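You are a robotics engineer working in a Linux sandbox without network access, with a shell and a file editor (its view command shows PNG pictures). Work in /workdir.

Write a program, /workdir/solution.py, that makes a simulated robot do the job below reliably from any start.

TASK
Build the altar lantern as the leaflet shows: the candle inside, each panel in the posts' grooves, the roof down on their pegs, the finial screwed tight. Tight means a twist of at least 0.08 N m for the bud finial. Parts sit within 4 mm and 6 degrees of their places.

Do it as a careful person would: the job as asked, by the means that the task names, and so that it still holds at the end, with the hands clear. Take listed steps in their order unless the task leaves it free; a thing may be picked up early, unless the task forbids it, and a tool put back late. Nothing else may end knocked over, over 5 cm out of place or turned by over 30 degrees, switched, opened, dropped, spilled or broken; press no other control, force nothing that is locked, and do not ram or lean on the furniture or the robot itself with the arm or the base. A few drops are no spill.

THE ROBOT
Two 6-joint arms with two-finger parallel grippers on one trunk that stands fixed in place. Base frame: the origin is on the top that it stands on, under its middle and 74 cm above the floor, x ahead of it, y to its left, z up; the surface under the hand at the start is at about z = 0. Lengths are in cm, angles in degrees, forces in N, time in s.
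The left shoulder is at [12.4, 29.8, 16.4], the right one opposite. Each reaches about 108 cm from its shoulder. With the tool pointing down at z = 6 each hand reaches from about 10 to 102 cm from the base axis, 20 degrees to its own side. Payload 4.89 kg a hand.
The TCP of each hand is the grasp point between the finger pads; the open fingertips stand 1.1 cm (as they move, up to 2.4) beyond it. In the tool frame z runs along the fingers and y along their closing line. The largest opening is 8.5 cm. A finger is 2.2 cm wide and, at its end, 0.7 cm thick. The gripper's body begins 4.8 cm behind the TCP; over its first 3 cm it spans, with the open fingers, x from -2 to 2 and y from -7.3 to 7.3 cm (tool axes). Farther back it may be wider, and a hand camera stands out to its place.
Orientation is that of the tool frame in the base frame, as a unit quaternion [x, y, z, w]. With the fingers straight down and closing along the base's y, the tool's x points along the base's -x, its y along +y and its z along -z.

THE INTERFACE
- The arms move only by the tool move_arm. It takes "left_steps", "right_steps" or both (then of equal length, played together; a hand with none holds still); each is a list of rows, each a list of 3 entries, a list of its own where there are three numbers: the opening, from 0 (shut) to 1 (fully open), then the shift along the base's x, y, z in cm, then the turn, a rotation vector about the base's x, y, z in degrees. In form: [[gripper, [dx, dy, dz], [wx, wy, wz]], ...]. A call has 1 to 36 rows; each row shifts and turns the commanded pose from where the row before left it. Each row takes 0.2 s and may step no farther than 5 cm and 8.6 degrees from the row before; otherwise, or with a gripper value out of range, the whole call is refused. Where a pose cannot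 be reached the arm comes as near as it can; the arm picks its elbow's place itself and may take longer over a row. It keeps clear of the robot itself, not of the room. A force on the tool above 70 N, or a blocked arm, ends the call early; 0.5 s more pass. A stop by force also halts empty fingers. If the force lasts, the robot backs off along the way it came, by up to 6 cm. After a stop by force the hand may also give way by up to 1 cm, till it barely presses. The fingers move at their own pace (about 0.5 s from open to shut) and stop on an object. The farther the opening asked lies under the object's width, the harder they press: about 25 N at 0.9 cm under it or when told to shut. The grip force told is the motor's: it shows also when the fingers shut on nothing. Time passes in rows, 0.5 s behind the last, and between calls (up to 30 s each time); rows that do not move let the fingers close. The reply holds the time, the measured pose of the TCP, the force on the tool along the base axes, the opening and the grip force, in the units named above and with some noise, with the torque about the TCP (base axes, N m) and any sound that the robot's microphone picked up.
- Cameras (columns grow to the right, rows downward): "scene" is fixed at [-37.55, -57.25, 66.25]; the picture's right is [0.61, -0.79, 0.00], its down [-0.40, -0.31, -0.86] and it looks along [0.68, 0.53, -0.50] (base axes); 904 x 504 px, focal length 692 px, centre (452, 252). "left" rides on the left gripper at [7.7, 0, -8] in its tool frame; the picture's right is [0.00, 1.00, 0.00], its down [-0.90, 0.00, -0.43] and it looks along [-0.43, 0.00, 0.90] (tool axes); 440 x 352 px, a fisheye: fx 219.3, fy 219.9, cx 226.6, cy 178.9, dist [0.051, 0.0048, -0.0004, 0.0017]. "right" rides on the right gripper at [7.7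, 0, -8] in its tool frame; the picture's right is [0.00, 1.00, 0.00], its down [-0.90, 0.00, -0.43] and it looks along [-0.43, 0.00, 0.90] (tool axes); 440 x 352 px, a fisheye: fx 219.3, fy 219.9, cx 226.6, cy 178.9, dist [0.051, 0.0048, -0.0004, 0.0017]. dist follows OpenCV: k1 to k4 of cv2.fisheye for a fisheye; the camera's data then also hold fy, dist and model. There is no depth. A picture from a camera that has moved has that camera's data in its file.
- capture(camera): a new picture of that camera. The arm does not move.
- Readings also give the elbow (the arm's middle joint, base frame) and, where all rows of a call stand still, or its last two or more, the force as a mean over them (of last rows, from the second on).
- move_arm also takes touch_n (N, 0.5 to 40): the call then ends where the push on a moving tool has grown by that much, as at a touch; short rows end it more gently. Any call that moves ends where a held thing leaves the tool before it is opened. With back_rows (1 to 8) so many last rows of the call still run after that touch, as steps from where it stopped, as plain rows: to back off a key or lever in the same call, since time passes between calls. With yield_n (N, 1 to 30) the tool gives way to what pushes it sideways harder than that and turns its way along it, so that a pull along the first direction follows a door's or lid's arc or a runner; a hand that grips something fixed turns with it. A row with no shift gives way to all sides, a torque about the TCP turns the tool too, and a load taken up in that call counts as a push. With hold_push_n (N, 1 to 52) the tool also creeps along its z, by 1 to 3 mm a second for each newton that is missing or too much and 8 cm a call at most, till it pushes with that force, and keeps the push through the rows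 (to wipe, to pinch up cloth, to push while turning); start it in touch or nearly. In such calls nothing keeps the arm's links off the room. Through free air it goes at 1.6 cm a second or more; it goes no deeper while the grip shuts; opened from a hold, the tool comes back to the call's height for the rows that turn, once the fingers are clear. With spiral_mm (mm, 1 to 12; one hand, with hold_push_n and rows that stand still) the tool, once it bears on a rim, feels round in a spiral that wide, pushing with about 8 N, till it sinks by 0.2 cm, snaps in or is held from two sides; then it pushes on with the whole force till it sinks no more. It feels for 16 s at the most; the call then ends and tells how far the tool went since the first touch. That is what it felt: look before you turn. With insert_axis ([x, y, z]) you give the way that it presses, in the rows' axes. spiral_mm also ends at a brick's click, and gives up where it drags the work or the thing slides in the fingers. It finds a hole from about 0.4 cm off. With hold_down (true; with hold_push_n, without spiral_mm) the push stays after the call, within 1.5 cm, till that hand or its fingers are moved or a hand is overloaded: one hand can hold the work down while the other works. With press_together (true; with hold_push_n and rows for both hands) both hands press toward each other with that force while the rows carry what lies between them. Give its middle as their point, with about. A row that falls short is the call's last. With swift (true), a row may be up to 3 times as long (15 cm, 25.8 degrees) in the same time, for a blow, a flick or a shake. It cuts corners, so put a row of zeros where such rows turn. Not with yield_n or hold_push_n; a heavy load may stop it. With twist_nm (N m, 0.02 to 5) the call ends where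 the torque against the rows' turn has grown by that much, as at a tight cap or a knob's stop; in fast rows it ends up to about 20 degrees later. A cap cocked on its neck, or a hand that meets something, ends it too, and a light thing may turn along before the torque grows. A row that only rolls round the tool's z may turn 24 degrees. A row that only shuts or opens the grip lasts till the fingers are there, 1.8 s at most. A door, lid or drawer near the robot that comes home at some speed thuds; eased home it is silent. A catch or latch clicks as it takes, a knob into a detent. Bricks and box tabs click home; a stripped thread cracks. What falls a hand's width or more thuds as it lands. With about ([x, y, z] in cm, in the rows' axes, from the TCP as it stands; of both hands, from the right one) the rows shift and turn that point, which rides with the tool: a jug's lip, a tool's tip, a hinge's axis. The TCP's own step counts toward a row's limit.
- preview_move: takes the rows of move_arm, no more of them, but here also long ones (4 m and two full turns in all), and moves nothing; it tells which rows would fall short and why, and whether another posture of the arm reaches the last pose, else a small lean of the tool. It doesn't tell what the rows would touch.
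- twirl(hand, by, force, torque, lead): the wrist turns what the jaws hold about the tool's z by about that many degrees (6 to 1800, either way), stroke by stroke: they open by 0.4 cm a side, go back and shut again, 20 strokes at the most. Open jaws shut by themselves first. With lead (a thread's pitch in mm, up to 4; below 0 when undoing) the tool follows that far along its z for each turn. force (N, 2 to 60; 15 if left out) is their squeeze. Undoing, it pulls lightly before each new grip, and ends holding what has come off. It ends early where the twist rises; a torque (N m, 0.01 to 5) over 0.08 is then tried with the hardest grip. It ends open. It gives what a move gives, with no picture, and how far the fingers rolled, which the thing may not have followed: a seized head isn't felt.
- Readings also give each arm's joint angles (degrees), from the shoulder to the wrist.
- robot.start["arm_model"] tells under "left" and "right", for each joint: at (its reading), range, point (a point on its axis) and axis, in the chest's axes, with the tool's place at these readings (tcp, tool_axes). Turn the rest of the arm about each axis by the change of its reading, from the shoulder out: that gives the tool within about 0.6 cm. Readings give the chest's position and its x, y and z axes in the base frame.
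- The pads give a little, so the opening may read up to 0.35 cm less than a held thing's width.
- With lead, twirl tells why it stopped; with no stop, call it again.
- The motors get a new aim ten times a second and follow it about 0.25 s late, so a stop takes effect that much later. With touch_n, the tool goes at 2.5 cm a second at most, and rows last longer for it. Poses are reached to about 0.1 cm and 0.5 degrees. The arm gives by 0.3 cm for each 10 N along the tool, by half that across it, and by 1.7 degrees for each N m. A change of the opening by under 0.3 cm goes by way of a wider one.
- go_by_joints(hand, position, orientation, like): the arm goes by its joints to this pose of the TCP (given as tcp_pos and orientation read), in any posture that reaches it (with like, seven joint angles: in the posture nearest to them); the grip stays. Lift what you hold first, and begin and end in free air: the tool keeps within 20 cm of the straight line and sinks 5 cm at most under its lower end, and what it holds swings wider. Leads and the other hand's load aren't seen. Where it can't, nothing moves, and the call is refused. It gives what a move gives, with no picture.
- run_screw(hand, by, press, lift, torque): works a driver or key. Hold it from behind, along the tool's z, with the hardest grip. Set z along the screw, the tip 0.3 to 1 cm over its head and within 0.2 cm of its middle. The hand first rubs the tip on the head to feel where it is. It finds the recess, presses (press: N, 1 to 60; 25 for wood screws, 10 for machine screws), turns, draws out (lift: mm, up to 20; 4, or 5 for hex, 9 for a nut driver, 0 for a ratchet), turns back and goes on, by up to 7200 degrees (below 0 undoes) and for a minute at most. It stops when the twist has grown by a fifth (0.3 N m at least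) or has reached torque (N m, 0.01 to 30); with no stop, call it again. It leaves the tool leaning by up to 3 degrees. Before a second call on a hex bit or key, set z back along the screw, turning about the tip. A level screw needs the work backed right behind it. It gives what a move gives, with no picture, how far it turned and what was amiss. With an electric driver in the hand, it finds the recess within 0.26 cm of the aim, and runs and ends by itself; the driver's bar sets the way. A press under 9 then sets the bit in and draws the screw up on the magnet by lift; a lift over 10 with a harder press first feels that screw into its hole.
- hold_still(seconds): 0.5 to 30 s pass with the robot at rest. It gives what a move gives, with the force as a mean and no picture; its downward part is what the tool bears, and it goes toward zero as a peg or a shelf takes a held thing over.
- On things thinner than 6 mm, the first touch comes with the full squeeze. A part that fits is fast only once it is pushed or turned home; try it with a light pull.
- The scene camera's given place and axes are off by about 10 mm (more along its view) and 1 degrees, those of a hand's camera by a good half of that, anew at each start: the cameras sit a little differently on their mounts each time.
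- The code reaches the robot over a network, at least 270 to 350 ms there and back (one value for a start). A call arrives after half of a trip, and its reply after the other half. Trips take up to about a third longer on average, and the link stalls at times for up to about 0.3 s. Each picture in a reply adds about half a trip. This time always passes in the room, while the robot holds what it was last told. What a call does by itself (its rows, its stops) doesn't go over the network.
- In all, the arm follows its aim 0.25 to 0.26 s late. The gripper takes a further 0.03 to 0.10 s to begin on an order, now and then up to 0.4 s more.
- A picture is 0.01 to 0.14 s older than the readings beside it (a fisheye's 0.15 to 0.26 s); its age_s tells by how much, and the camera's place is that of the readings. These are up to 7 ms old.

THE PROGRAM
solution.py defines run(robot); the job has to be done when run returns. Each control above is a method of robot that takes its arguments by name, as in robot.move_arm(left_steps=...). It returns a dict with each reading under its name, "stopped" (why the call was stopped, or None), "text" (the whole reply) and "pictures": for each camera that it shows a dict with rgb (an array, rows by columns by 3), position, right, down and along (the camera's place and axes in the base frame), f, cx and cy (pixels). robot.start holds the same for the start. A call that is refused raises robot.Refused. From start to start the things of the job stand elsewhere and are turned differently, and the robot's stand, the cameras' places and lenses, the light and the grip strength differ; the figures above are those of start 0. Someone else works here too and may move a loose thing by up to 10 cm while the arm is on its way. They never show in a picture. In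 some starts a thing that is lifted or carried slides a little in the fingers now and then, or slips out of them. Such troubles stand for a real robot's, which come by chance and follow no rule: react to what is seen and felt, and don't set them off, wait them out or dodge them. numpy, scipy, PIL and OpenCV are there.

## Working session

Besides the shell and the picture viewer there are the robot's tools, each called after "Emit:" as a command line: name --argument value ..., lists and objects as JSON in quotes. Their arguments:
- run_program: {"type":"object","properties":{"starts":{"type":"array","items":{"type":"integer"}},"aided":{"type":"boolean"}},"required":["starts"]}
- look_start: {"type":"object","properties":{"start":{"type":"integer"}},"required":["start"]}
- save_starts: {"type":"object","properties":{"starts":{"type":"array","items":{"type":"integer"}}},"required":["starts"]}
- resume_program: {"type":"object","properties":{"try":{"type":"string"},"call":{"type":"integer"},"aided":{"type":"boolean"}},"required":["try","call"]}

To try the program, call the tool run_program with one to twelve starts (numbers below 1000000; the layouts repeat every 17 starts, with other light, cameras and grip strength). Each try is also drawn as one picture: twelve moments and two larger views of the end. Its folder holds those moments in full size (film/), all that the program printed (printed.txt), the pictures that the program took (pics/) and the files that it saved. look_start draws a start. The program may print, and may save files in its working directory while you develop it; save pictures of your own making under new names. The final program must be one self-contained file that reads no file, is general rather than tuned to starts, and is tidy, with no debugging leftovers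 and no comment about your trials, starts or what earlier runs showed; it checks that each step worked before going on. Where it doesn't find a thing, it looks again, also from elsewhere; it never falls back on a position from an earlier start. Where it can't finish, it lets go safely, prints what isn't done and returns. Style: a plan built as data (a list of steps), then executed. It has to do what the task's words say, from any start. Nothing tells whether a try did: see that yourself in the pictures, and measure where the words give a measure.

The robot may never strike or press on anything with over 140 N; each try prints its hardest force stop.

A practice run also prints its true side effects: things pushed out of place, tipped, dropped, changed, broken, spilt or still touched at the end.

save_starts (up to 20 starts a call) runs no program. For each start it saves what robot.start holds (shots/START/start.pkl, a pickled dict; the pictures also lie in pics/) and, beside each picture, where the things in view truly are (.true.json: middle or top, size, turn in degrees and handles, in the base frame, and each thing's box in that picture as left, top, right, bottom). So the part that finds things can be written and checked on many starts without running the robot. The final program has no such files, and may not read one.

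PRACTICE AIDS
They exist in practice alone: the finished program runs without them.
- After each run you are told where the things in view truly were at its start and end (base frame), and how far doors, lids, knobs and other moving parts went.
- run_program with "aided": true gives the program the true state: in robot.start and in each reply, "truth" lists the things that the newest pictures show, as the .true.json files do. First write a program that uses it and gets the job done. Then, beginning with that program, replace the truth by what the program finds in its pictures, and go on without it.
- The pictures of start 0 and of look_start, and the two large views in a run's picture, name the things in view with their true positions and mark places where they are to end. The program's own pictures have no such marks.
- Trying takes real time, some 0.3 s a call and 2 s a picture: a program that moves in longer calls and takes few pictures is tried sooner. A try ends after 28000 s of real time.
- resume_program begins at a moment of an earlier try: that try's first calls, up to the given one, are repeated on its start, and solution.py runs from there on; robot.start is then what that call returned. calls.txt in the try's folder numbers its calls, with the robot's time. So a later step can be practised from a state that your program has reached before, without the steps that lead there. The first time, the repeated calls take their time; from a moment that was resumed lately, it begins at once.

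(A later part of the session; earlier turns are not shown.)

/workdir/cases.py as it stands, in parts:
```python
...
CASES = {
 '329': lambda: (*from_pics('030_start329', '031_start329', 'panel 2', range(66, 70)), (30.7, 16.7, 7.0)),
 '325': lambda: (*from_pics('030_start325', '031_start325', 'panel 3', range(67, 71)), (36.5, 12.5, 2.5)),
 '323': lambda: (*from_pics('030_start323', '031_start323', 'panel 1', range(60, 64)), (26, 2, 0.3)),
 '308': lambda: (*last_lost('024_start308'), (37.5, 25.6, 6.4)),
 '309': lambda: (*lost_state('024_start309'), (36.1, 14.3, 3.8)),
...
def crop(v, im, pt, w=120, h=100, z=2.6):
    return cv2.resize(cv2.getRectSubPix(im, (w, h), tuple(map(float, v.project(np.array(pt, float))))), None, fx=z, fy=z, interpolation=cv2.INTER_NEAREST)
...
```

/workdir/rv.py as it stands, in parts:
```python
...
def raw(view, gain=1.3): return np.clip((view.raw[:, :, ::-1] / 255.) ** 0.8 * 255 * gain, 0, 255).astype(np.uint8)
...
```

```bash
cd /workdir; cat src/f_bench.py; cat src/z_dev.py src/x_dev.py; cat cases.py t25.py
```

```text
# ---------------------------------------------------------------- the bench

# For each thing: the slices in which it is looked for, and the turn after which it looks the same from afar.
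SEARCHES = {'base': ((2,), 60), 'roof': ((2,), 60), 'post rack': ((2, 5, 10), 180), 'panel rack': ((2, 5, 10), 180),
            'candle': ((2, 4), 0), 'finial': ((1.2, 2), 0)}
SLOTS = {'post': [(x, y, 0.5) for x in (-2.3, 2.3) for y in (-4.5, 0, 4.5)],
         'panel': [(0, y, 0.4) for y in (-7.5, -4.5, -1.5, 1.5, 4.5, 7.5)]}
STATIONS = [(25, 45, 80), (18, 38, 170), (15, 10, 190), (42, 8, -70), (42, 25, 10)]
NO_LOAD = np.zeros((0, 4))


def stations(side):
    """Points from which to look over the left (1) or the right (-1) half of the bench."""
    return [(x, side * y, side * yaw) for x, y, yaw in STATIONS]


def level_play(thing, shift, turn, rise=0, tilt=0):
    """The play of a thing about its middle, in level axes; a lying post may also roll."""
    pivot = np.linalg.inv(thing.pose) @ upright(*apply(thing.pose, thing.middle), bearing(thing.pose[:3, 2]))
    return thing, (shift, shift, rise, 8 if thing.kind == 'post' and thing.lies else tilt, tilt, turn), pivot


class Bench:
    """What the robot knows of its bench: where things are, and how its arms get about."""

    def __init__(self, robot):
        self.robot = robot
        self.arms = [Arm(robot, side) for side in ('right', 'left')]
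        self.things = {kind: Part(kind, np.eye(4)) for kind in SEARCHES}
        self.parts = [*self.things.values()]
        self.parts += [Part(kind, frame(slot), self.things[f'{kind} rack']) for kind in SLOTS for slot in SLOTS[kind]]
        self.missing = [*self.things.values()]
        self.clutter, self.cells = np.zeros((0, 3)), np.zeros((0, 2))
        self.leans = []
        self.active = None

    def other(self, arm):
        return self.arms[arm is self.arms[0]]

    def group(self, root):
        return [part for part in self.parts if part.rides_on(root)]

    def scene(self, *left_out):
        """The parts whose places are known, without those on some roots."""
        return [part for part in self.parts if not any(part.rides_on(root) for root in [*left_out, *self.missing])]

    def columns(self, *left_out):
        return np.vstack([self.clutter, columns_of(self.scene(*left_out, *[arm.hand for arm in self.arms]))])

    # Getting about.

    def surroundings(self, arm, *left_out):
        other = self.other(arm)
        return Obstacles(self.columns(*left_out), np.vstack([MAST, other.spheres(other.pose)]))

    def sweep(self, arm, swing):
        """The poses by which the tucked arm swings toward a bearing, as far as they are clear."""
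        start = float(arm.swing(arm.pose)[0])
        poses = [arm.in_plane(angle, 27, 52) for angle in np.linspace(start, swing, int(abs(swing - start) / 6) + 2)]
        scene = Obstacles(self.columns(), MAST), arm.width, arm.load
        return [poses[0], *itertools.takewhile(lambda pose: arm.clearance(pose, *scene) > 0.8, poses[1:])]

    def parking(self, arm):
        return self.sweep(arm, arm.inward * 110)

    def make_way(self, arm):
        """Parks the other arm behind the trunk."""
        other = self.other(arm)
        poses = self.parking(other)
        if np.linalg.norm(poses[-1][:3] - other.pose[:3]) > 2:
            self.travel(other, poses[0])
            other.follow(poses)
        self.active = arm

    def way(self, arm, goal):
        """The best way to a pose, from the parking place too: (clearance, poses)."""
        lead = [arm.pose]
        if arm.inward * arm.swing(arm.pose)[0] > 80 and arm.pose[2] > 50:
            lead = self.sweep(arm, arm.inward * np.clip(arm.inward * arm.swing(goal)[0], 0, 60))
        room, poses = arm.route(lead[-1], goal, self.surroundings(arm), max(arm.width, arm.grip), arm.load)
        return room, poses if poses is None else np.vstack([*lead[1:], poses])

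    def travel(self, arm, goal):
        room, poses = self.way(arm, goal)
        log('travel', arm.side, np.array(goal), 'room %.1f' % room)
        if room < 0.5:
            raise Trouble(f'the {arm.side} arm has no clear way')
        arm.follow(poses)

    # Looking.

    def look(self, arm):
        """Takes a picture; the camera's given axes are finer than the arm's reading, but lean by a steady amount."""
        picture = self.robot.capture(camera=arm.side)['pictures'][arm.side]
        tool = arm.tool.copy()
        axes = Rotation.from_matrix(np.transpose([picture[name] for name in ('right', 'down', 'along')]))
        tool[:3, :3] = axes.as_matrix() @ CAMERA[:3, :3].T
        self.leans.append(turn_between(tool, arm.tool))
        tool[:3, :3] = frame(turn=np.median(self.leans, 0))[:3, :3] @ tool[:3, :3]
        arm.hand.local = tool
        root, middle, _, _ = arm.shape(arm.pose, arm.width, NO_LOAD)
        other = self.other(arm)
        view = View(picture, tool, arm.mount, arm.width, np.vstack([MAST, root[0], middle[0, :-8], other.spheres(other.pose)]))
        keep(self, arm, view, picture)
        return view

    def look_at(self, arm, target, distance, yaws, aside=0.0):
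        """A view of a point from the first of these sides that can be reached, or None."""
        for yaw in yaws:
            camera = tool_frames(tool_pose(ORIGIN, yaw)) @ CAMERA
            room, poses = self.way(arm, tool_pose(target - apply(camera, (aside, 0, distance)), yaw))
            if room > 1.5 and not arm.refuses(poses):
                arm.follow(poses)
                return self.look(arm)
        return None

    def look_round(self, arm, stations, distance):
        """Views of points on the bench, each (x, y, yaw) from about that side."""
        views = [self.look_at(arm, np.array([x, y, 0]), distance, yaw + np.array([0, 30, -30, 60, -60])) for x, y, yaw in stations]
        return [view for view in views if view]

    def sight(self, view, thing):
        """Follows a thing, with all that it carries, in a view; tells False if the view shows it gone."""
        before = thing.local
        share, amount = track(view, self.group(thing), self.scene(), Play(level_play(thing, 0.25, 1.5)))
        log('sight', thing.kind, '%.2f %.0f' % (share, amount), six(np.linalg.inv(before) @ thing.local))
        if share < 0.55 or amount < 15:
            thing.local = before
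        return share > 0.3 or amount < 15

    def fit(self, thing, views, *play):
        """Fits a roughly placed thing to the views that show it best; tells what share of its edges agrees."""
        group, scene = self.group(thing), self.scene() + self.group(thing)
        shown = [Edges(view, group, scene, 1).weight.sum() for view in views]
        best = [views[index] for index in np.argsort(shown)[::-1][:4]]
        track(best[0], group, scene, Play(level_play(thing, *play)))
        return refine(best, group, scene, Play(level_play(thing, *play)), 3)[0]

    def candidates(self, survey, thing):
        levels, period = SEARCHES[thing.kind]
        return survey.candidates(self.group(thing), levels, np.arange(0, max(period, 1), 6) - period / 2, columns_of(self.scene()))

    def sketch(self, views):
        """Places the large things roughly, by their colours and shapes alone."""
        survey = Survey(views, 0.5)
        for thing in [thing for thing in self.missing if SEARCHES[thing.kind][1]]:
            for score, pose in self.candidates(survey, thing)[:1]:
                log('sketch', thing.kind, round(float(score), 2), np.r_[pose[:2, 3], bearing(pose[:3, 0])])
                if score > 0.4:
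                    thing.local = pose
                    self.missing.remove(thing)

    def find(self, views):
        """Places those missing things whose colours and edges the views show."""
        survey = Survey(views, 0.5)
        for thing in [thing for thing in self.missing if thing.kind in SEARCHES]:
            trials = []
            for score, pose in self.candidates(survey, thing):
                for flip in (0, 180) if thing.kind == 'post rack' else (0,):
                    thing.local = pose @ upright(0, 0, 0, flip)
                    trials.append((score, self.fit(thing, views, 0.7, 5), thing.local))
            log('find', thing.kind, [(round(float(a), 2), round(float(b), 2), np.r_[c[:2, 3], bearing(c[:3, 0])]) for a, b, c in trials])
            trials = [trial for trial in trials if trial[1] > 0.6]
            if trials:
                thing.local = max(trials, key=lambda trial: trial[0] * trial[1])[2]
                self.missing.remove(thing)

    def map_clutter(self, views):
        feet = [arm.foot[:2] for arm in self.arms] + [MAST[0, :2]]
        survey, known = Survey(views, 1.0), columns_of(self.scene())
        self.clutter = survey.clutter(known, feet)
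        self.cells = survey.grid[binary_erosion((survey.slice(1, 'bench') > 0.5) | survey.footprint(known), iterations=2)]

    def set_camera(self, arm):
        """Learns how an arm's camera sits on its mount from views of the base; returns them, or none if they disagree."""
        base = self.things['base']
        top = apply(base.pose, BASE_TOP * UP)
        swing = arm.swing(tool_pose(top, 0))[0]
        views = [self.look_at(arm, top, distance, swing + roll + np.array([0, 20, -20, 40, -40]), aside)
                 for roll, distance, aside in ((-150, 25, 0), (-90, 32, 9), (-30, 25, 0), (30, 32, -9), (90, 25, 0), (150, 32, 9))]
        views = [view for view in views if view]
        scene, edges = self.scene(), []
        for view in views:
            edges.append(Edges(view, [base], scene, 24))
            play = Play((base, (0.8, 0.8, 0.6, 0, 0, 2.5), OWN))
            play.hunt(edges[-1])
            play.set(0 * play.now)
        if len(views) >= 3:
            play = Play((arm.mount, (0.6, 0.6, 0.8, 0.6, 0.6, 0.6), OWN), level_play(base, 1, 3))
            play.solve(edges, (20, 8, 3, 1.5))
            share, _ = refine(views, [base], scene, play)
            log('calibrate', arm.side, len(views), round(share, 2), play.now, np.r_[base.pose[:2, 3], bearing(base.pose[:3, 0])])
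            if share > 0.8:
                return views
            play.set(0 * play.now)
        return []

    def calibrate(self, arm):
        """Sets an arm's camera, looking for the base anew while that fails; returns the views that served."""
        base = self.things['base']
        for distance in (55, 48, 40):
            if base in self.missing:
                self.sketch(self.look_round(arm, stations(1) + stations(-1), distance))
            if base not in self.missing:
                views = self.set_camera(arm)
                if views:
                    return views
                self.missing.append(base)
        raise Trouble(f'the {arm.side} camera does not show the base')

    def explore(self):
        """Finds the kit and whatever else stands about, and sets both cameras; returns the views taken."""
        views = []
        for arm in self.arms:
            arm.unfold()
        for arm in self.arms:
            swing = float(arm.swing(arm.pose)[0])
            arm.follow([raised(arm.pose, 38 - arm.pose[2])])
            for roll, out in ((-135, 40), (-45, 45), (45, 34), (135, 42)):
                arm.follow(arm.leg(arm.unwound(arm.pose), arm.in_plane(swing, out, 44, arm.inward * roll)))
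                views.append(self.look(arm))
        self.sketch(views)
        self.map_clutter(views)
        for arm in self.arms:
            self.make_way(arm)
            views += self.look_round(arm, stations(-arm.inward), 55) + self.calibrate(arm)
        self.missing = [*self.things.values()]
        self.find(views)
        self.map_clutter(views)
        return views

FAULTS = {}
exec(open('/workdir/faults.py').read())
START = int(os.getcwd().split('start')[-1].split('_')[0]) if 'start' in os.getcwd() else -1
PENDING = {k: list(v) for k, v in FAULTS.get(START, {}).items()}
NOW = [None]
def fault(kind):
    todo = PENDING.get(NOW[0])
    if todo and todo[0][0] == kind:
        log('INJECT', NOW[0], todo[0]); return todo.pop(0)[1]
_perform, _lift, _travel = Builder.perform, Builder.lift, Builder.travel
def perform(self, step): NOW[0] = step.name; return _perform(self, step)
def regrip(self, part, grasp, s):
    arm = grasp.arm; arm.set_grip(grasp.how.opening); arm.rise(s); arm.set_grip(grasp.how.shut)
def let_fall(arm):
    grip = arm.grip; arm.set_grip(min(arm.width + 1.0, 8.5)); arm.set_grip(grip); raise Slipped('it slipped out of the fingers')
def lift(self, part, grasp):
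    s = fault('slide')
    if s: regrip(self, part, grasp, s)
    s = fault('late slide')
    if s: regrip(self, part, grasp, s); return grasp.arm.rise(LIFT)
    h = fault('fall')
    if h: grasp.arm.rise(h); let_fall(grasp.arm)
    m = fault('miss')
    if m:
        arm = grasp.arm; arm.rise(m[0]); arm.follow([tool_pose(arm.pose[:3] + m[1] * heading(bearing(self.things['panel rack'].pose[:3, 1])), arm.pose[3]) + [0, 0, 0, 0, m[2], 0]]); let_fall(arm)
    return _lift(self, part, grasp)
def travel(self, arm, goal):
    f = fault('drop') if len(arm.load) else None
    if f is None: return _travel(self, arm, goal)
    room, poses = self.way(arm, goal)
    d = np.linalg.norm(poses[:, :2] - poses[0, :2], axis=1)
    arm.follow(poses[:int(np.argmax(d >= f * d[-1])) + 1]); let_fall(arm)
Builder.perform, Builder.lift, Builder.travel = perform, lift, travel

real_run = run
def run(robot):
    try: real_run(robot)
    except Exception:
        import traceback; log('CRASH', traceback.format_exc())
    finally: dump()

import pickle, time, os
np.set_printoptions(precision=2, suppress=True, linewidth=220)
OUT = []
import builtins
def log(*a):
    with open('log.txt', 'a') as f: builtins.print(*a, file=f)
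def dump(): pickle.dump(OUT, open('explore.pkl', 'wb'))
def trace(arm, rows, options):
    r = arm.reply
    extra = [l for l in r['text'].split('\n') if not l.startswith(('t:', 'left_', 'right_', 'chest', 'right joints', 'left joints', 'stopped', 'head pan'))]
    log(f"   [{r['t']:.0f}] {arm.side[0]} {len(rows)}r {options or ''} pose={arm.pose} miss={10 * (arm.tool[:3, 3] - arm.aim[:3, 3])} F={arm.force} w={arm.width} g={r[arm.side + '_gripper_force']}", (r['stopped'] or '')[:150], extra or '')
def truth(r):
    T = {}
    for t in r.get('truth', []): T.setdefault(t['name'], []).append(t)
    return T

def keep(bench, arm, view, picture):
    view.raw = picture['rgb']; view.index = len(OUT)
    log(f'   look #{len(OUT)}')
    OUT.append(dict(side=arm.side, pic=picture, tool=arm.tool.copy(), width=arm.width, arms=view.arms, mount=arm.mount.local.copy(),
                    truth=arm.reply.get('truth'), clutter=bench.clutter, cells=bench.cells, lost=[bench.parts.index(p) for p in bench.missing], seats=[[(None if s.onto is None else bench.parts.index(s.onto), s.local, s.entry) for s in bench.seats[p]] for p in bench.parts], missing=[p.kind for p in bench.missing],
                    parts=[(p.kind, p.local.copy(), None if p.carrier is None else bench.parts.index(p.carrier) if p.carrier in bench.parts else 'hand') for p in bench.parts]))
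def six(T): return np.r_[T[:3, 3], Rotation.from_matrix(T[:3, :3]).as_rotvec(degrees=True)]
def foot_off(arm, seated, foot): return 10 * apply(upright(0, 0, 0, -seated[3]), apply(arm.tool, foot) - apply(tool_frames(seated), foot))
import traceback
"""Cases of lost parts: name -> (builder, part, views, true centre)."""
from mock import *
from rv import Shot
import json
def cam(p):
    T = np.eye(4); T[:3, :3] = Rotation.from_matrix(np.transpose([p['right'], p['down'], p['along']])).as_matrix(); T[:3, 3] = p['position']; return T
def from_pics(run, twin, step, ks, width=1.7):
    O = load(twin); L = open(f'runs/{twin}/log.txt').read().split('STEP ' + step)[1]
    k = int(L.split('look #')[1].split()[0]); o = O[k]; b = setup(o, O); b.cells = o['cells']
    part = next(p for p in b.parts if p.kind == 'panel' and not p.rides_on(b.things['base']))
    b.seats[part] += [b.seats[part][0], Seat(b.things['base'], next(s.local for s in PLAN if s.name == step), 10)]
    b.lose(part)
    fs = sorted(glob.glob(f'runs/{run}/pics/*.png')); fs = [f for f in fs if not f.split('/')[-1].startswith('000')]
    V = []
    for k in ks:
        p = json.load(open(fs[k][:-3] + 'json')); p['rgb'] = cv2.imread(fs[k])[:, :, ::-1]
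        side = fs[k].split('_')[-1][:-4]; ref = [x for x in O if x['side'] == side][-1]; b.active = b.arms[side == 'left']
        v = View(p, cam(p) @ np.linalg.inv(cam(ref['pic'])) @ ref['tool'], Part('mount', ref['mount'], solids=[]), width, MAST); v.raw = p['rgb']; V.append(v)
    return b, part, V
def last_lost(run, n=4):
    O = load(run); first = len(O) - next(k for k in range(1, 999) if O[-k - 1]['lost'] != O[-1]['lost'])
    return at_look(run, first, n, O)
def at_look(run, first, n=4, O=None):
    O = O or load(run); o = O[first]
    b = setup(o, O); b.missing = [b.parts[i] for i in o['lost']]; b.cells = o['cells']
    b.seats = {p: [Seat(None if k is None else b.parts[k], l, e) for k, l, e in ss] for p, ss in zip(b.parts, o['seats'])}
    b.active = b.arms[o['side'] == 'left']
    return b, b.missing[-1], [Shot(x).view for x in O[first:first + n]]
CASES = {
 '329': lambda: (*from_pics('030_start329', '031_start329', 'panel 2', range(66, 70)), (30.7, 16.7, 7.0)),
 '325': lambda: (*from_pics('030_start325', '031_start325', 'panel 3', range(67, 71)), (36.5, 12.5, 2.5)),
 '323': lambda: (*from_pics('030_start323', '031_start323', 'panel 1', range(60, 64)), (26, 2, 0.3)),
 '308': lambda: (*last_lost('024_start308'), (37.5, 25.6, 6.4)),
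 '309': lambda: (*lost_state('024_start309'), (36.1, 14.3, 3.8)),
 '307': lambda: (*lost_state('023_start307'), (31.3, 7.3, 1.4)),
 '306': lambda: (*lost_state('024_start306'), (24.4, 0.7, 0.3)),
 'p306': lambda: (*lost_state('023_start306'), (45.4, 4.9, 1.0)),
 'p304': lambda: (*lost_state('023_start304'), (3.2, 5.9, 1.0)),
}
def crop(v, im, pt, w=120, h=100, z=2.6):
    return cv2.resize(cv2.getRectSubPix(im, (w, h), tuple(map(float, v.project(np.array(pt, float))))), None, fx=z, fy=z, interpolation=cv2.INTER_NEAREST)
def gray(a, lo, hi): return cv2.applyColorMap(np.clip((a - lo) / (hi - lo) * 255, 0, 255).astype(np.uint8), cv2.COLORMAP_TURBO)
from cases import *
rows=[]
for name in sys.argv[1:]:
    b,part,V,c=CASES[name](); t=time.time(); tr=Traces(V,part.solids[0].paint,b.scene(),b.clutter)
    P=tr.peaks(b.cells); print(name,'true',c,'peaks',*P)
    ims=[gray(im[...,0],-1,1) for im in tr.images]
    for k,p in enumerate(P):
        part.local=tr.fill(part,p); m=lambda:tr.merits(part,part.pose[None,:3,:3],apply(part.pose,part.middle)[None])[0]
        print('   fill',apply(part.pose,part.middle),part.pose[:3,2],'%.1f'%m(),end=' ')
        if k==0:
            for v,im in zip(V,ims):
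                for q in v.project(outline([part],0.4)): cv2.circle(im,tuple(q.round().astype(int)),0,(255,255,255))
        s=b.fit(part,V,0.4,4,0.4,4); print('fit %.2f'%s,apply(part.pose,part.middle),part.pose[:3,2],'%.1f'%m())
    print('   time %.0f'%(time.time()-t))
    rows.append(np.hstack([crop(v,im,c,z=2) for v,im in zip(V,ims)]))
cv2.imwrite('view/a.png',np.vstack(rows))
```

```bash
cd /workdir; cat src/b_arm.py
```

```text
# ---------------------------------------------------------------- geometry

ORIGIN, UP, OWN = np.zeros(3), np.array([0.0, 0.0, 1.0]), np.eye(4)


def wrap(angle, period=360.0):
    return (angle + period / 2) % period - period / 2


def heading(angle):
    """Level unit vectors at these angles from the x axis."""
    a = np.radians(angle)
    return np.stack([np.cos(a), np.sin(a), np.zeros_like(a)], -1)


def bearing(v):
    return np.degrees(np.arctan2(v[..., 1], v[..., 0]))


def unit(v):
    return v / np.maximum(np.linalg.norm(v, axis=-1, keepdims=True), 1e-9)


def frame(place=(0, 0, 0), turn=(0, 0, 0)):
    """A rigid motion from a shift and a rotation vector."""
    T = np.eye(4)
    T[:3, :3] = Rotation.from_rotvec(turn, degrees=True).as_matrix()
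    T[:3, 3] = place
    return T


def upright(x, y, z=0.0, yaw=0.0):
    return frame((x, y, z), (0, 0, yaw))


def apply(T, points):
    return np.asarray(points) @ T[:3, :3].T + T[:3, 3]


def turn_between(T_from, T_to):
    """The rotation vector, in base axes, that takes one frame's axes to another's."""
    return Rotation.from_matrix(T_to[:3, :3] @ T_from[:3, :3].T).as_rotvec(degrees=True)


def tool_pose(place, yaw, pitch=0.0):
    """A pose (x, y, z, yaw, roll, pitch); pitch swings the fingers away from the camera, roll tilts their closing line."""
    return np.array([*place, yaw, 0.0, pitch])


def tool_frames(poses):
    poses = np.asarray(poses, float)
    yaw, (roll, pitch) = poses[..., 3], np.radians([poses[..., 4:5], poses[..., 5:]])
    ahead, aside = heading(yaw), heading(yaw + 90)
    over = UP * np.cos(roll) - aside * np.sin(roll)
    T = np.zeros(poses.shape[:-1] + (4, 4))
    T[..., :3, 0] = -ahead * np.cos(pitch) - over * np.sin(pitch)
    T[..., :3, 1] = aside * np.cos(roll) + UP * np.sin(roll)
    T[..., :3, 2] = ahead * np.sin(pitch) - over * np.cos(pitch)
    T[..., :3, 3] = poses[..., :3]
    T[..., 3, 3] = 1
    return T


def pose_of(T):
    yaw = wrap(bearing(T[:3, 1]) - 90)
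    ahead = heading(yaw) @ T[:3, :3]
    return np.array([*T[:3, 3], yaw, *np.degrees([np.arcsin(T[2, 1]), np.arctan2(ahead[2], -ahead[0])])])


def raised(pose, dz):
    return pose + np.array([0, 0, dz, 0, 0, 0])


def chain(a, b, radius, count):
    """Spheres (x, y, z, r) that fill the capsules from points a to points b."""
    a, b = np.asarray(a, float), np.asarray(b, float)
    t = np.linspace(0, 1, count)[:, None]
    centres = a[..., None, :] * (1 - t) + b[..., None, :] * t
    return np.concatenate([centres, np.full(centres.shape[:-1] + (1,), radius)], -1)


class Obstacles:
    """Thin columns (x, y, top) that stand on the bench, and spheres (x, y, z, r)."""

    def __init__(self, columns, spheres):
        points = np.vstack([columns - drop * UP for drop in np.arange(0, 90, 1.5)])
        self.tree, self.spheres = cKDTree(points[points[:, 2] > 0]), spheres

    def gap(self, spheres):
        centres, radii = spheres[..., :3].reshape(-1, 3), spheres[..., 3].ravel()
        to_columns = self.tree.query(centres, distance_upper_bound=12)[0] - 0.4
        to_spheres = (cdist(centres, self.spheres[:, :3]) - self.spheres[:, 3]).min(1)
        return (np.minimum(to_columns, to_spheres) - radii).min()


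# ---------------------------------------------------------------- the arms

FULL_OPENING = 8.5
LOOSE_HEIGHT = 6.3  # of the tallest thing that someone may have put in the way
CAMERA = frame((7.7, 0.0, -8.0), (0, -25.5, 0)) @ upright(0, 0, 0, 90)
STILL = (np.zeros(3), np.zeros(3))
MAST = np.vstack([chain([0.5, 0, 1], [0.5, 0, 3], 5.2, 2), *[chain([-9, y, 9], [5.5, y, 9], 1.6, 11) for y in (-1.2, 1.2)],
                  chain([1, 0, 10], [-15, 0, 88], 2.3, 24), [[-10, 0, 84, 8]]])


def fingertip(opening):
    """How far the fingertips stand beyond the TCP."""
    return np.sqrt(5.715 ** 2 - (opening / 2 - 0.5) ** 2) - 3.3


def hand_spheres(opening):
    """The gripper and its camera as spheres in the tool frame; the last two are the fingertips."""
    y, z = opening / 2, fingertip(opening)
    finger = np.array([[0, y + 0.4, z - 1.0, 1.0], [0, y + 0.6, z - 2.8, 1.2], [0, y + 0.7, z - 5.5, 1.5],
                       [0, y + 2.3, z - 5.8, 1.2], [0, y / 2 + 3.6, z - 8.0, 1.8], [0, 4.2, -8.5, 2.2]])
    body = [[0, 0, -7.0, 2.2], [0, 0, -10.5, 3.9], [0, 0, -13, 3.9], [4.8, 0, -11.5, 2.0], [8.3, 0, -9.5, 2.8]]
    return np.vstack([body, *zip(finger[::-1], finger[::-1] * [1, -1, 1, 1])])


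class Trouble(Exception):
    """A step did not go as planned."""


class Slipped(Trouble):
    """The held part left the fingers."""


class Arm:
    """One arm: its shape, its readings and its moves."""

    SHOULDER_Z, OFFSET, UPPER, FORE, WRIST, HAND = 16.4, 13.4, 42.5, 39.2, 10.0, 24.2

    def __init__(self, robot, side):
        self.robot, self.side = robot, side
        self.inward = 1 if side == 'right' else -1
        self.foot = np.array([*robot.start['arm_model'][side]['point'][0][:2], 0.0])
        self.hand, self.mount = Part('hand', np.eye(4), solids=[]), Part('mount', np.eye(4), solids=[])
        self.load = np.zeros((0, 4))
        self.read(robot.start)
        self.aim = self.tool.copy()
        self.grip = min(self.width, FULL_OPENING)

    def read(self, reply):
        turn = Rotation.from_quat(reply[f'{self.side}_orientation']).as_rotvec(degrees=True)
        self.hand.local = frame(reply[f'{self.side}_tcp_pos'], turn)
        self.force = np.array(reply[f'{self.side}_contact_force'])
        self.width = reply[f'{self.side}_width']
        self.reply = reply

    @property
    def tool(self):
        return self.hand.local

    @property
    def pose(self):
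        return pose_of(self.tool)

    def swing(self, poses):
        """The bearing of the arm's plane, and the wrist's distance along it."""
        T = tool_frames(poses)
        wrist = T[..., :3, 3] - self.HAND * T[..., :3, 2] - self.foot
        out = np.sqrt(np.maximum(wrist[..., 0] ** 2 + wrist[..., 1] ** 2 - self.OFFSET ** 2, 1e-6))
        return bearing(wrist) - self.inward * np.degrees(np.arctan2(self.OFFSET, out)), out

    def in_plane(self, swing, out, z, roll=0.0):
        """The pose with the fingers down, given by the arm's plane."""
        p = self.foot + out * heading(swing) + self.inward * self.OFFSET * heading(swing + 90)
        return tool_pose(p + z * UP, swing + roll)

    def unwound(self, pose):
        """The same pose with the yaw that the wrist reaches without passing its end."""
        pose = np.array(pose, float)
        swing = self.swing(pose)[0]
        pose[3] = swing + wrap(pose[3] - swing)
        return pose

    def shape(self, poses, opening, load):
        """Spheres of the arm's root, its middle and its hand at these poses, and whether it reaches them."""
        poses = np.atleast_2d(poses)
        T = tool_frames(poses)
        along = T[:, :3, 2]
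        swing, out = self.swing(poses)
        u, v = heading(swing), self.inward * heading(swing + 90)
        normal = np.cross(v, along)
        link = -self.inward * unit(normal)
        wrist = T[:, :3, 3] - self.HAND * along
        bend = wrist - self.WRIST * link
        hub = np.broadcast_to(self.foot + self.SHOULDER_Z * UP, u.shape)
        a, b = np.sum((bend - hub) * u, 1), bend[:, 2] - self.SHOULDER_Z
        fold = np.arccos(np.clip((a * a + b * b - self.UPPER ** 2 - self.FORE ** 2) / (2 * self.UPPER * self.FORE), -1, 1))
        lean = np.arctan2(a, b) - np.arctan2(self.FORE * np.sin(fold), self.UPPER + self.FORE * np.cos(fold))
        elbow = hub + self.UPPER * (np.sin(lean)[:, None] * u + np.cos(lean)[:, None] * UP)
        roll = np.degrees(np.arccos(np.clip(-np.sum(T[:, :3, 0] * link, 1), -1, 1)))
        reached = ((fold > np.radians(14)) & (fold < np.radians(162)) & (roll < 172) & (out > 8)
                   & (np.linalg.norm(normal, axis=1) > 0.4))
        root = np.hstack([chain(hub - 13 * UP, hub - 7 * UP, 6.8, 2), chain(hub, hub + 15.5 * v, 6.1, 5),
                          chain(hub + 13.8 * v, elbow + 13.8 * v, 5.0, 11)])
        middle = np.hstack([chain(elbow, elbow + 14.7 * v, 5.8, 4), chain(elbow + 0.7 * v, bend - 12.7 * v, 4.0, 11),
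                            chain(bend - 14.5 * v, bend, 4.0, 5), chain(bend - link, wrist, 4.0, 4),
                            chain(wrist - 2 * along, wrist + 9 * along, 4.0, 4)])
        local = np.vstack([hand_spheres(opening), load])
        hand = np.concatenate([np.einsum('nij,mj->nmi', T[:, :3, :3], local[:, :3]) + T[:, None, :3, 3],
                               np.broadcast_to(local[:, 3:], (len(T), len(local), 1))], -1)
        return root, middle, hand, reached

    def spheres(self, pose):
        return np.hstack(self.shape(pose, self.width, self.load)[:3])[0]

    def gaps(self, poses, obstacles, opening, load, floor=0.0):
        """How far the arm stays from the obstacles, from where the robot holds it off itself, and the hand from both
        the obstacles and a level floor."""
        root, middle, hand, reached = self.shape(poses, opening, load)
        if not reached.all():
            return np.full(3, -100.0)
        ends = np.hstack([middle[:, 12:], hand])
        own = np.linalg.norm(ends[:, :, None, :3] - root[:, None, :, :3], axis=-1) - ends[:, :, None, 3] - root[:, None, :, 3]
        low = np.hstack([middle, hand if floor else hand[:, :-2 - len(load)]])
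        return np.array([obstacles.gap(np.hstack([root, middle])), own.min() - 3.0,
                         min(obstacles.gap(hand), (low[..., 2] - low[..., 3]).min() - floor)])

    def clearance(self, poses, *scene):
        return self.gaps(poses, *scene).min()

    def leg(self, start, goal, curved=False):
        """Poses a row apart from one pose to another: straight, or round the arm's foot."""
        t = np.linspace(0, 1, 50)[:, None]
        dense = start + (goal - start) * t
        if curved:
            ends = np.array([start[:3], goal[:3]]) - self.foot
            angle, radius = bearing(ends), np.hypot(ends[:, 0], ends[:, 1])
            dense[:, :2] = (self.foot + (radius[0] + np.diff(radius) * t) * heading(angle[0] + np.diff(angle) * t[:, 0]))[:, :2]
        steps = np.diff(dense, axis=0)
        rows = 49 * max(np.linalg.norm(steps[:, :3], axis=1).max() / 4.0, np.linalg.norm(steps[:, 3:], axis=1).max() / 7.5)
        at = np.linspace(0, 49, int(rows) + 2)
        return np.array([np.interp(at, np.arange(50), column) for column in dense.T]).T

    def route(self, start, goal, *scene):
        """The lowest clear way up, across and down between two poses, or else the clearest: (clearance, poses)."""
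        start, goal = self.unwound(start), self.unwound(goal)
        allowed = [np.maximum(1.8, 2.8 - self.gaps(pose, *scene)) for pose in (start, goal)]
        best, merit = (-100.0, None), -100.0
        for height in [0, *np.arange(min(start[2], goal[2]) + 4, 53, 4)] if np.max(allowed) < 100 else []:
            a, b = raised(start, max(height - start[2], 0)), raised(goal, max(height - goal[2], 0))
            up, down = self.leg(start, a), self.leg(b, goal)
            shafts = np.min([self.gaps(poses, *scene) + more for poses, more in zip((up, down), allowed)], 0)
            for curved in (False, True) if shafts.min() > 0 else ():
                across = self.leg(a, b, curved)
                gaps = np.min([self.gaps(across, *scene, LOOSE_HEIGHT), shafts, [2.5] * 3], 0)
                if gaps.sum() + 10 * min(gaps.min(), 0.6) > merit + 0.1:
                    merit = gaps.sum() + 10 * min(gaps.min(), 0.6)
                    best = gaps.min(), np.vstack([poses[1:] for poses in (up, across, down) if np.ptp(poses, axis=0).any()] or [goal])
                if gaps.min() == 2.5:
                    return best
        return best

    def refuses(self, *ways):
        """Whether the robot itself would stop short somewhere along these ways."""
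        poses = [way[int(index)] for way in ways for index in np.linspace(0, len(way) - 1, min(len(way), 17))]
        frames = [self.aim, *tool_frames(poses)]
        steps = [[self.grip / FULL_OPENING, (U[:3, 3] - T[:3, 3]).tolist(), turn_between(T, U).tolist()]
                 for T, U in zip(frames, frames[1:])]
        preview = self.robot.preview_move(**{f'{self.side}_steps': steps})
        log('   preview', preview['text'][:200])
        return 'fall short' in preview['text']

    def send(self, rows, **options):
        """Plays rows of (shift, turn) with the present grip; tells whether a touch ended them."""
        steps = [[self.grip / FULL_OPENING, shift.tolist(), turn.tolist()] for shift, turn in rows]
        try:
            self.read(self.robot.move_arm(**{f'{self.side}_steps': steps}, **options))
        except self.robot.Refused as refusal:
            raise Trouble(f'a move was refused: {refusal}') from refusal
        for shift, turn in rows:
            self.aim[:3, :3] = frame(turn=turn)[:3, :3] @ self.aim[:3, :3]
            self.aim[:3, 3] += shift
        trace(self, rows, options)
        stopped = self.reply['stopped'] or ''
        if 'touch_n' in options and 'as was asked' in stopped or 'hold_push_n' in options:
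            self.aim[2, 3] = self.tool[2, 3]
        elif stopped or 'out of reach' in self.reply['text']:
            self.aim = self.tool.copy()
            if 'left the tool' in stopped:
                raise Slipped('it slipped out of the fingers')
            raise Trouble(f'the {self.side} arm was stopped: {stopped or "out of reach"}')
        return bool(stopped)

    def follow(self, poses):
        """Moves through free air along some poses, and comes to rest."""
        frames = [self.aim, *tool_frames(poses)]
        rows = []
        for T, U in zip(frames, frames[1:]):
            shift, turn = U[:3, 3] - T[:3, 3], turn_between(T, U)
            count = int(max(np.linalg.norm(shift) / 4.9, np.linalg.norm(turn) / 8.4)) + 1
            rows += [(shift / count, turn / count)] * count
        rows += [STILL] * 2
        for first in range(0, len(rows), 36):
            self.send(rows[first:first + 36])
        miss, twist = self.tool[:3, 3] - self.aim[:3, 3], turn_between(self.aim, self.tool)
        self.aim[:3, 3] += np.where(np.abs(miss) > 0.2, 1.0, 0.3) * miss
        self.aim[:3, :3] = frame(turn=np.where(np.abs(twist) > 0.5, 1.0, 0.3) * twist)[:3, :3] @ self.aim[:3, :3]

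    def unfold(self):
        """Brings an arm that is bent over backward across its shoulder, and round to the front with its elbow up."""
        shoulder = self.reply[f'{self.side}_joint angles'][0]
        if abs(wrap(self.inward * shoulder - self.swing(self.pose)[0])) > 20:
            poses = [self.in_plane(self.inward * angle, 27, 52) for angle in np.linspace(shoulder, -25, 24)]
            T = tool_frames(poses[0])
            self.read(self.robot.go_by_joints(hand=self.side, position=T[:3, 3].tolist(), like=[shoulder, -20, 0, 85, 65, 90, 0],
                                              orientation=Rotation.from_matrix(T[:3, :3]).as_quat().tolist()))
            log('UNFOLD', self.reply['text'])
            self.aim = self.tool.copy()
            self.follow(poses)

    def glide(self, goal, point=ORIGIN):
        """Sinks to a nearby pose in short stages, each of which mends what the last one missed at a point of the tool;
        tells whether a touch stopped it."""
        wanted = tool_frames(goal)
        for stages in (4, 3, 2, 1, 1, 1, 1):
            shift, turn = apply(wanted, point) - apply(self.tool, point), turn_between(self.tool, wanted)
            turn *= np.abs(turn) > [0.55, 0.55, 0.3]
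            if np.hypot(*shift[:2]) < 0.05 and not turn.any() and abs(shift[2]) < 0.12:
                break
            shift -= np.cross(np.radians(turn), self.tool[:3, :3] @ point)
            shift *= np.where(np.abs(shift) > 0.15, 1.0, 0.8) / [1, 1, stages]
            count = int(max(np.linalg.norm(shift) / 0.4, np.linalg.norm(turn) / 3)) + 1
            if self.send([(shift / count, turn / count)] * count + [STILL], touch_n=6):
                return True
        return False

    def lower(self, distance, step, touch):
        """Goes down by a distance or until a touch of this force; tells whether it touched."""
        count = min(int(abs(distance) / step) + 1, 36)
        return self.send([(-UP * distance / count, STILL[1])] * count, touch_n=touch)

    def rise(self, distance, step=0.6):
        count = min(int(abs(distance) / step) + 1, 35)
        self.send([(UP * distance / count, STILL[1])] * count + [STILL])

    def push(self, force, rows, twist=0.0, point=ORIGIN):
        """Presses down for some rows, first twisting about the upright line through a point of the tool."""
        turn = twist / 2 * UP
        shift = np.cross(self.tool[:3, :3] @ point, np.radians(turn))
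        self.send([(shift, turn)] * 2 + [STILL] * (rows - 2), hold_push_n=force, insert_axis=[0, 0, -1])

    def twirl(self, angle, torque, pitch):
        """Turns what stands between the jaws down its thread; tells why it stopped early, if it did."""
        self.read(self.robot.twirl(hand=self.side, by=angle, force=15, torque=torque, lead=10 * pitch))
        self.aim, self.grip = self.tool.copy(), self.width
        return self.reply['stopped'] or ''

    def set_grip(self, opening):
        self.grip = opening
        self.send([STILL] * 2)
```

```bash
cd /workdir; export OMP_NUM_THREADS=1; cat > t26.py <<'E'
from cases import *
rows=[]
for name in sys.argv[1:]:
    b,part,V,c=CASES[name]()
    rows.append(np.hstack([crop(v,np.ascontiguousarray(v.raw[:,:,::-1]),c,w=120,h=100,z=3) for v in V]))
cv2.imwrite('view/a.png',np.vstack(rows))
E
python3 t26.py 329 308 309; cat mock.py | head -60
```

```text
# planning only: exact arms, places and clutter from a saved look of a dev run
import lib, pickle, sys, time, os, glob
from lib import *
from rv import load
L = []
lib.log = lambda *a: L.append(' '.join(map(str, a))); lib.trace = lambda *a: None
class Mock:
    def __init__(s, O):
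        r = {}
        for k, p in (('left', O[7]['tool']), ('right', O[3]['tool'])):
            r.update({k + '_tcp_pos': p[:3, 3], k + '_orientation': Rotation.from_matrix(p[:3, :3]).as_quat(), k + '_contact_force': [0, 0, 0], k + '_width': 8.5})
        s.start = dict(r, arm_model={'left': {'point': [[6, 42, 0]]}, 'right': {'point': [[6, -42, 0]]}}, stopped=None, text=''); s.now = dict(s.start); s.rows = 0
    def move_arm(s, **kw):
        k = 'left' if 'left_steps' in kw else 'right'
        p = np.array(s.now[k + '_tcp_pos'], float); R = Rotation.from_quat(s.now[k + '_orientation'])
        for g, d, w in kw[k + '_steps']: p += d; R = Rotation.from_rotvec(w, degrees=True) * R; s.rows += 1
        s.now = dict(s.now, **{k + '_tcp_pos': p, k + '_orientation': R.as_quat(), k + '_width': g * 8.5}); return s.now
    def preview_move(s, **kw): return s.now
def setup(o, O):
    b = Builder(Mock(O))
    for p, (k, l, c) in zip(b.parts, o['parts']):
        p.local = l.copy(); p.carrier = None if c is None else b.arms[o['side'] == 'left'].hand if c == 'hand' else b.parts[c]
    b.missing = []; b.clutter = o['clutter']
    R, Lf = b.arms; top = apply(b.things['base'].pose, 26 * UP)
    for a in b.arms: b.make_way(a); b.look = lambda a: 1; b.look_at(a, top - 23 * UP, 32, a.swing(tool_pose(top, 0))[0] + np.array([150, 170, 130, 110, 90, 0]))
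    return b
def lost_state(run, n=4):
    """The builder as it was at the first looks for a lost part, and those views."""
    from rv import Shot
    O = load(run); first = next(i for i, o in enumerate(O) if i > 28 and o['lost'] and (o['lost'][0] > 5 or o['seats'][o['lost'][0]])); o = O[first]
    b = setup(o, O); b.missing = [b.parts[i] for i in o['lost']]; b.cells = o['cells']
    b.seats = {p: [Seat(None if k is None else b.parts[k], l, e) for k, l, e in ss] for p, ss in zip(b.parts, o['seats'])}
    b.active = b.arms[o['side'] == 'left']
    return b, b.missing[0], [Shot(x).view for x in O[first:first + n]]
def final_state(run):
    O = load(run); o = O[-1]; b = setup(o, O); b.missing = [b.parts[i] for i in o['lost']]; b.cells = o['cells']
    b.seats = {p: [Seat(None if k is None else b.parts[k], l, e) for k, l, e in ss] for p, ss in zip(b.parts, o['seats'])}
    b.active = b.arms[o['side'] == 'left']
    from rv import Shot
    n = next(k for k in range(1, 99) if O[-k - 1]['lost'] != o['lost'])
    return b, b.missing[-1], [Shot(x).view for x in O[-min(n, 8):]]
```

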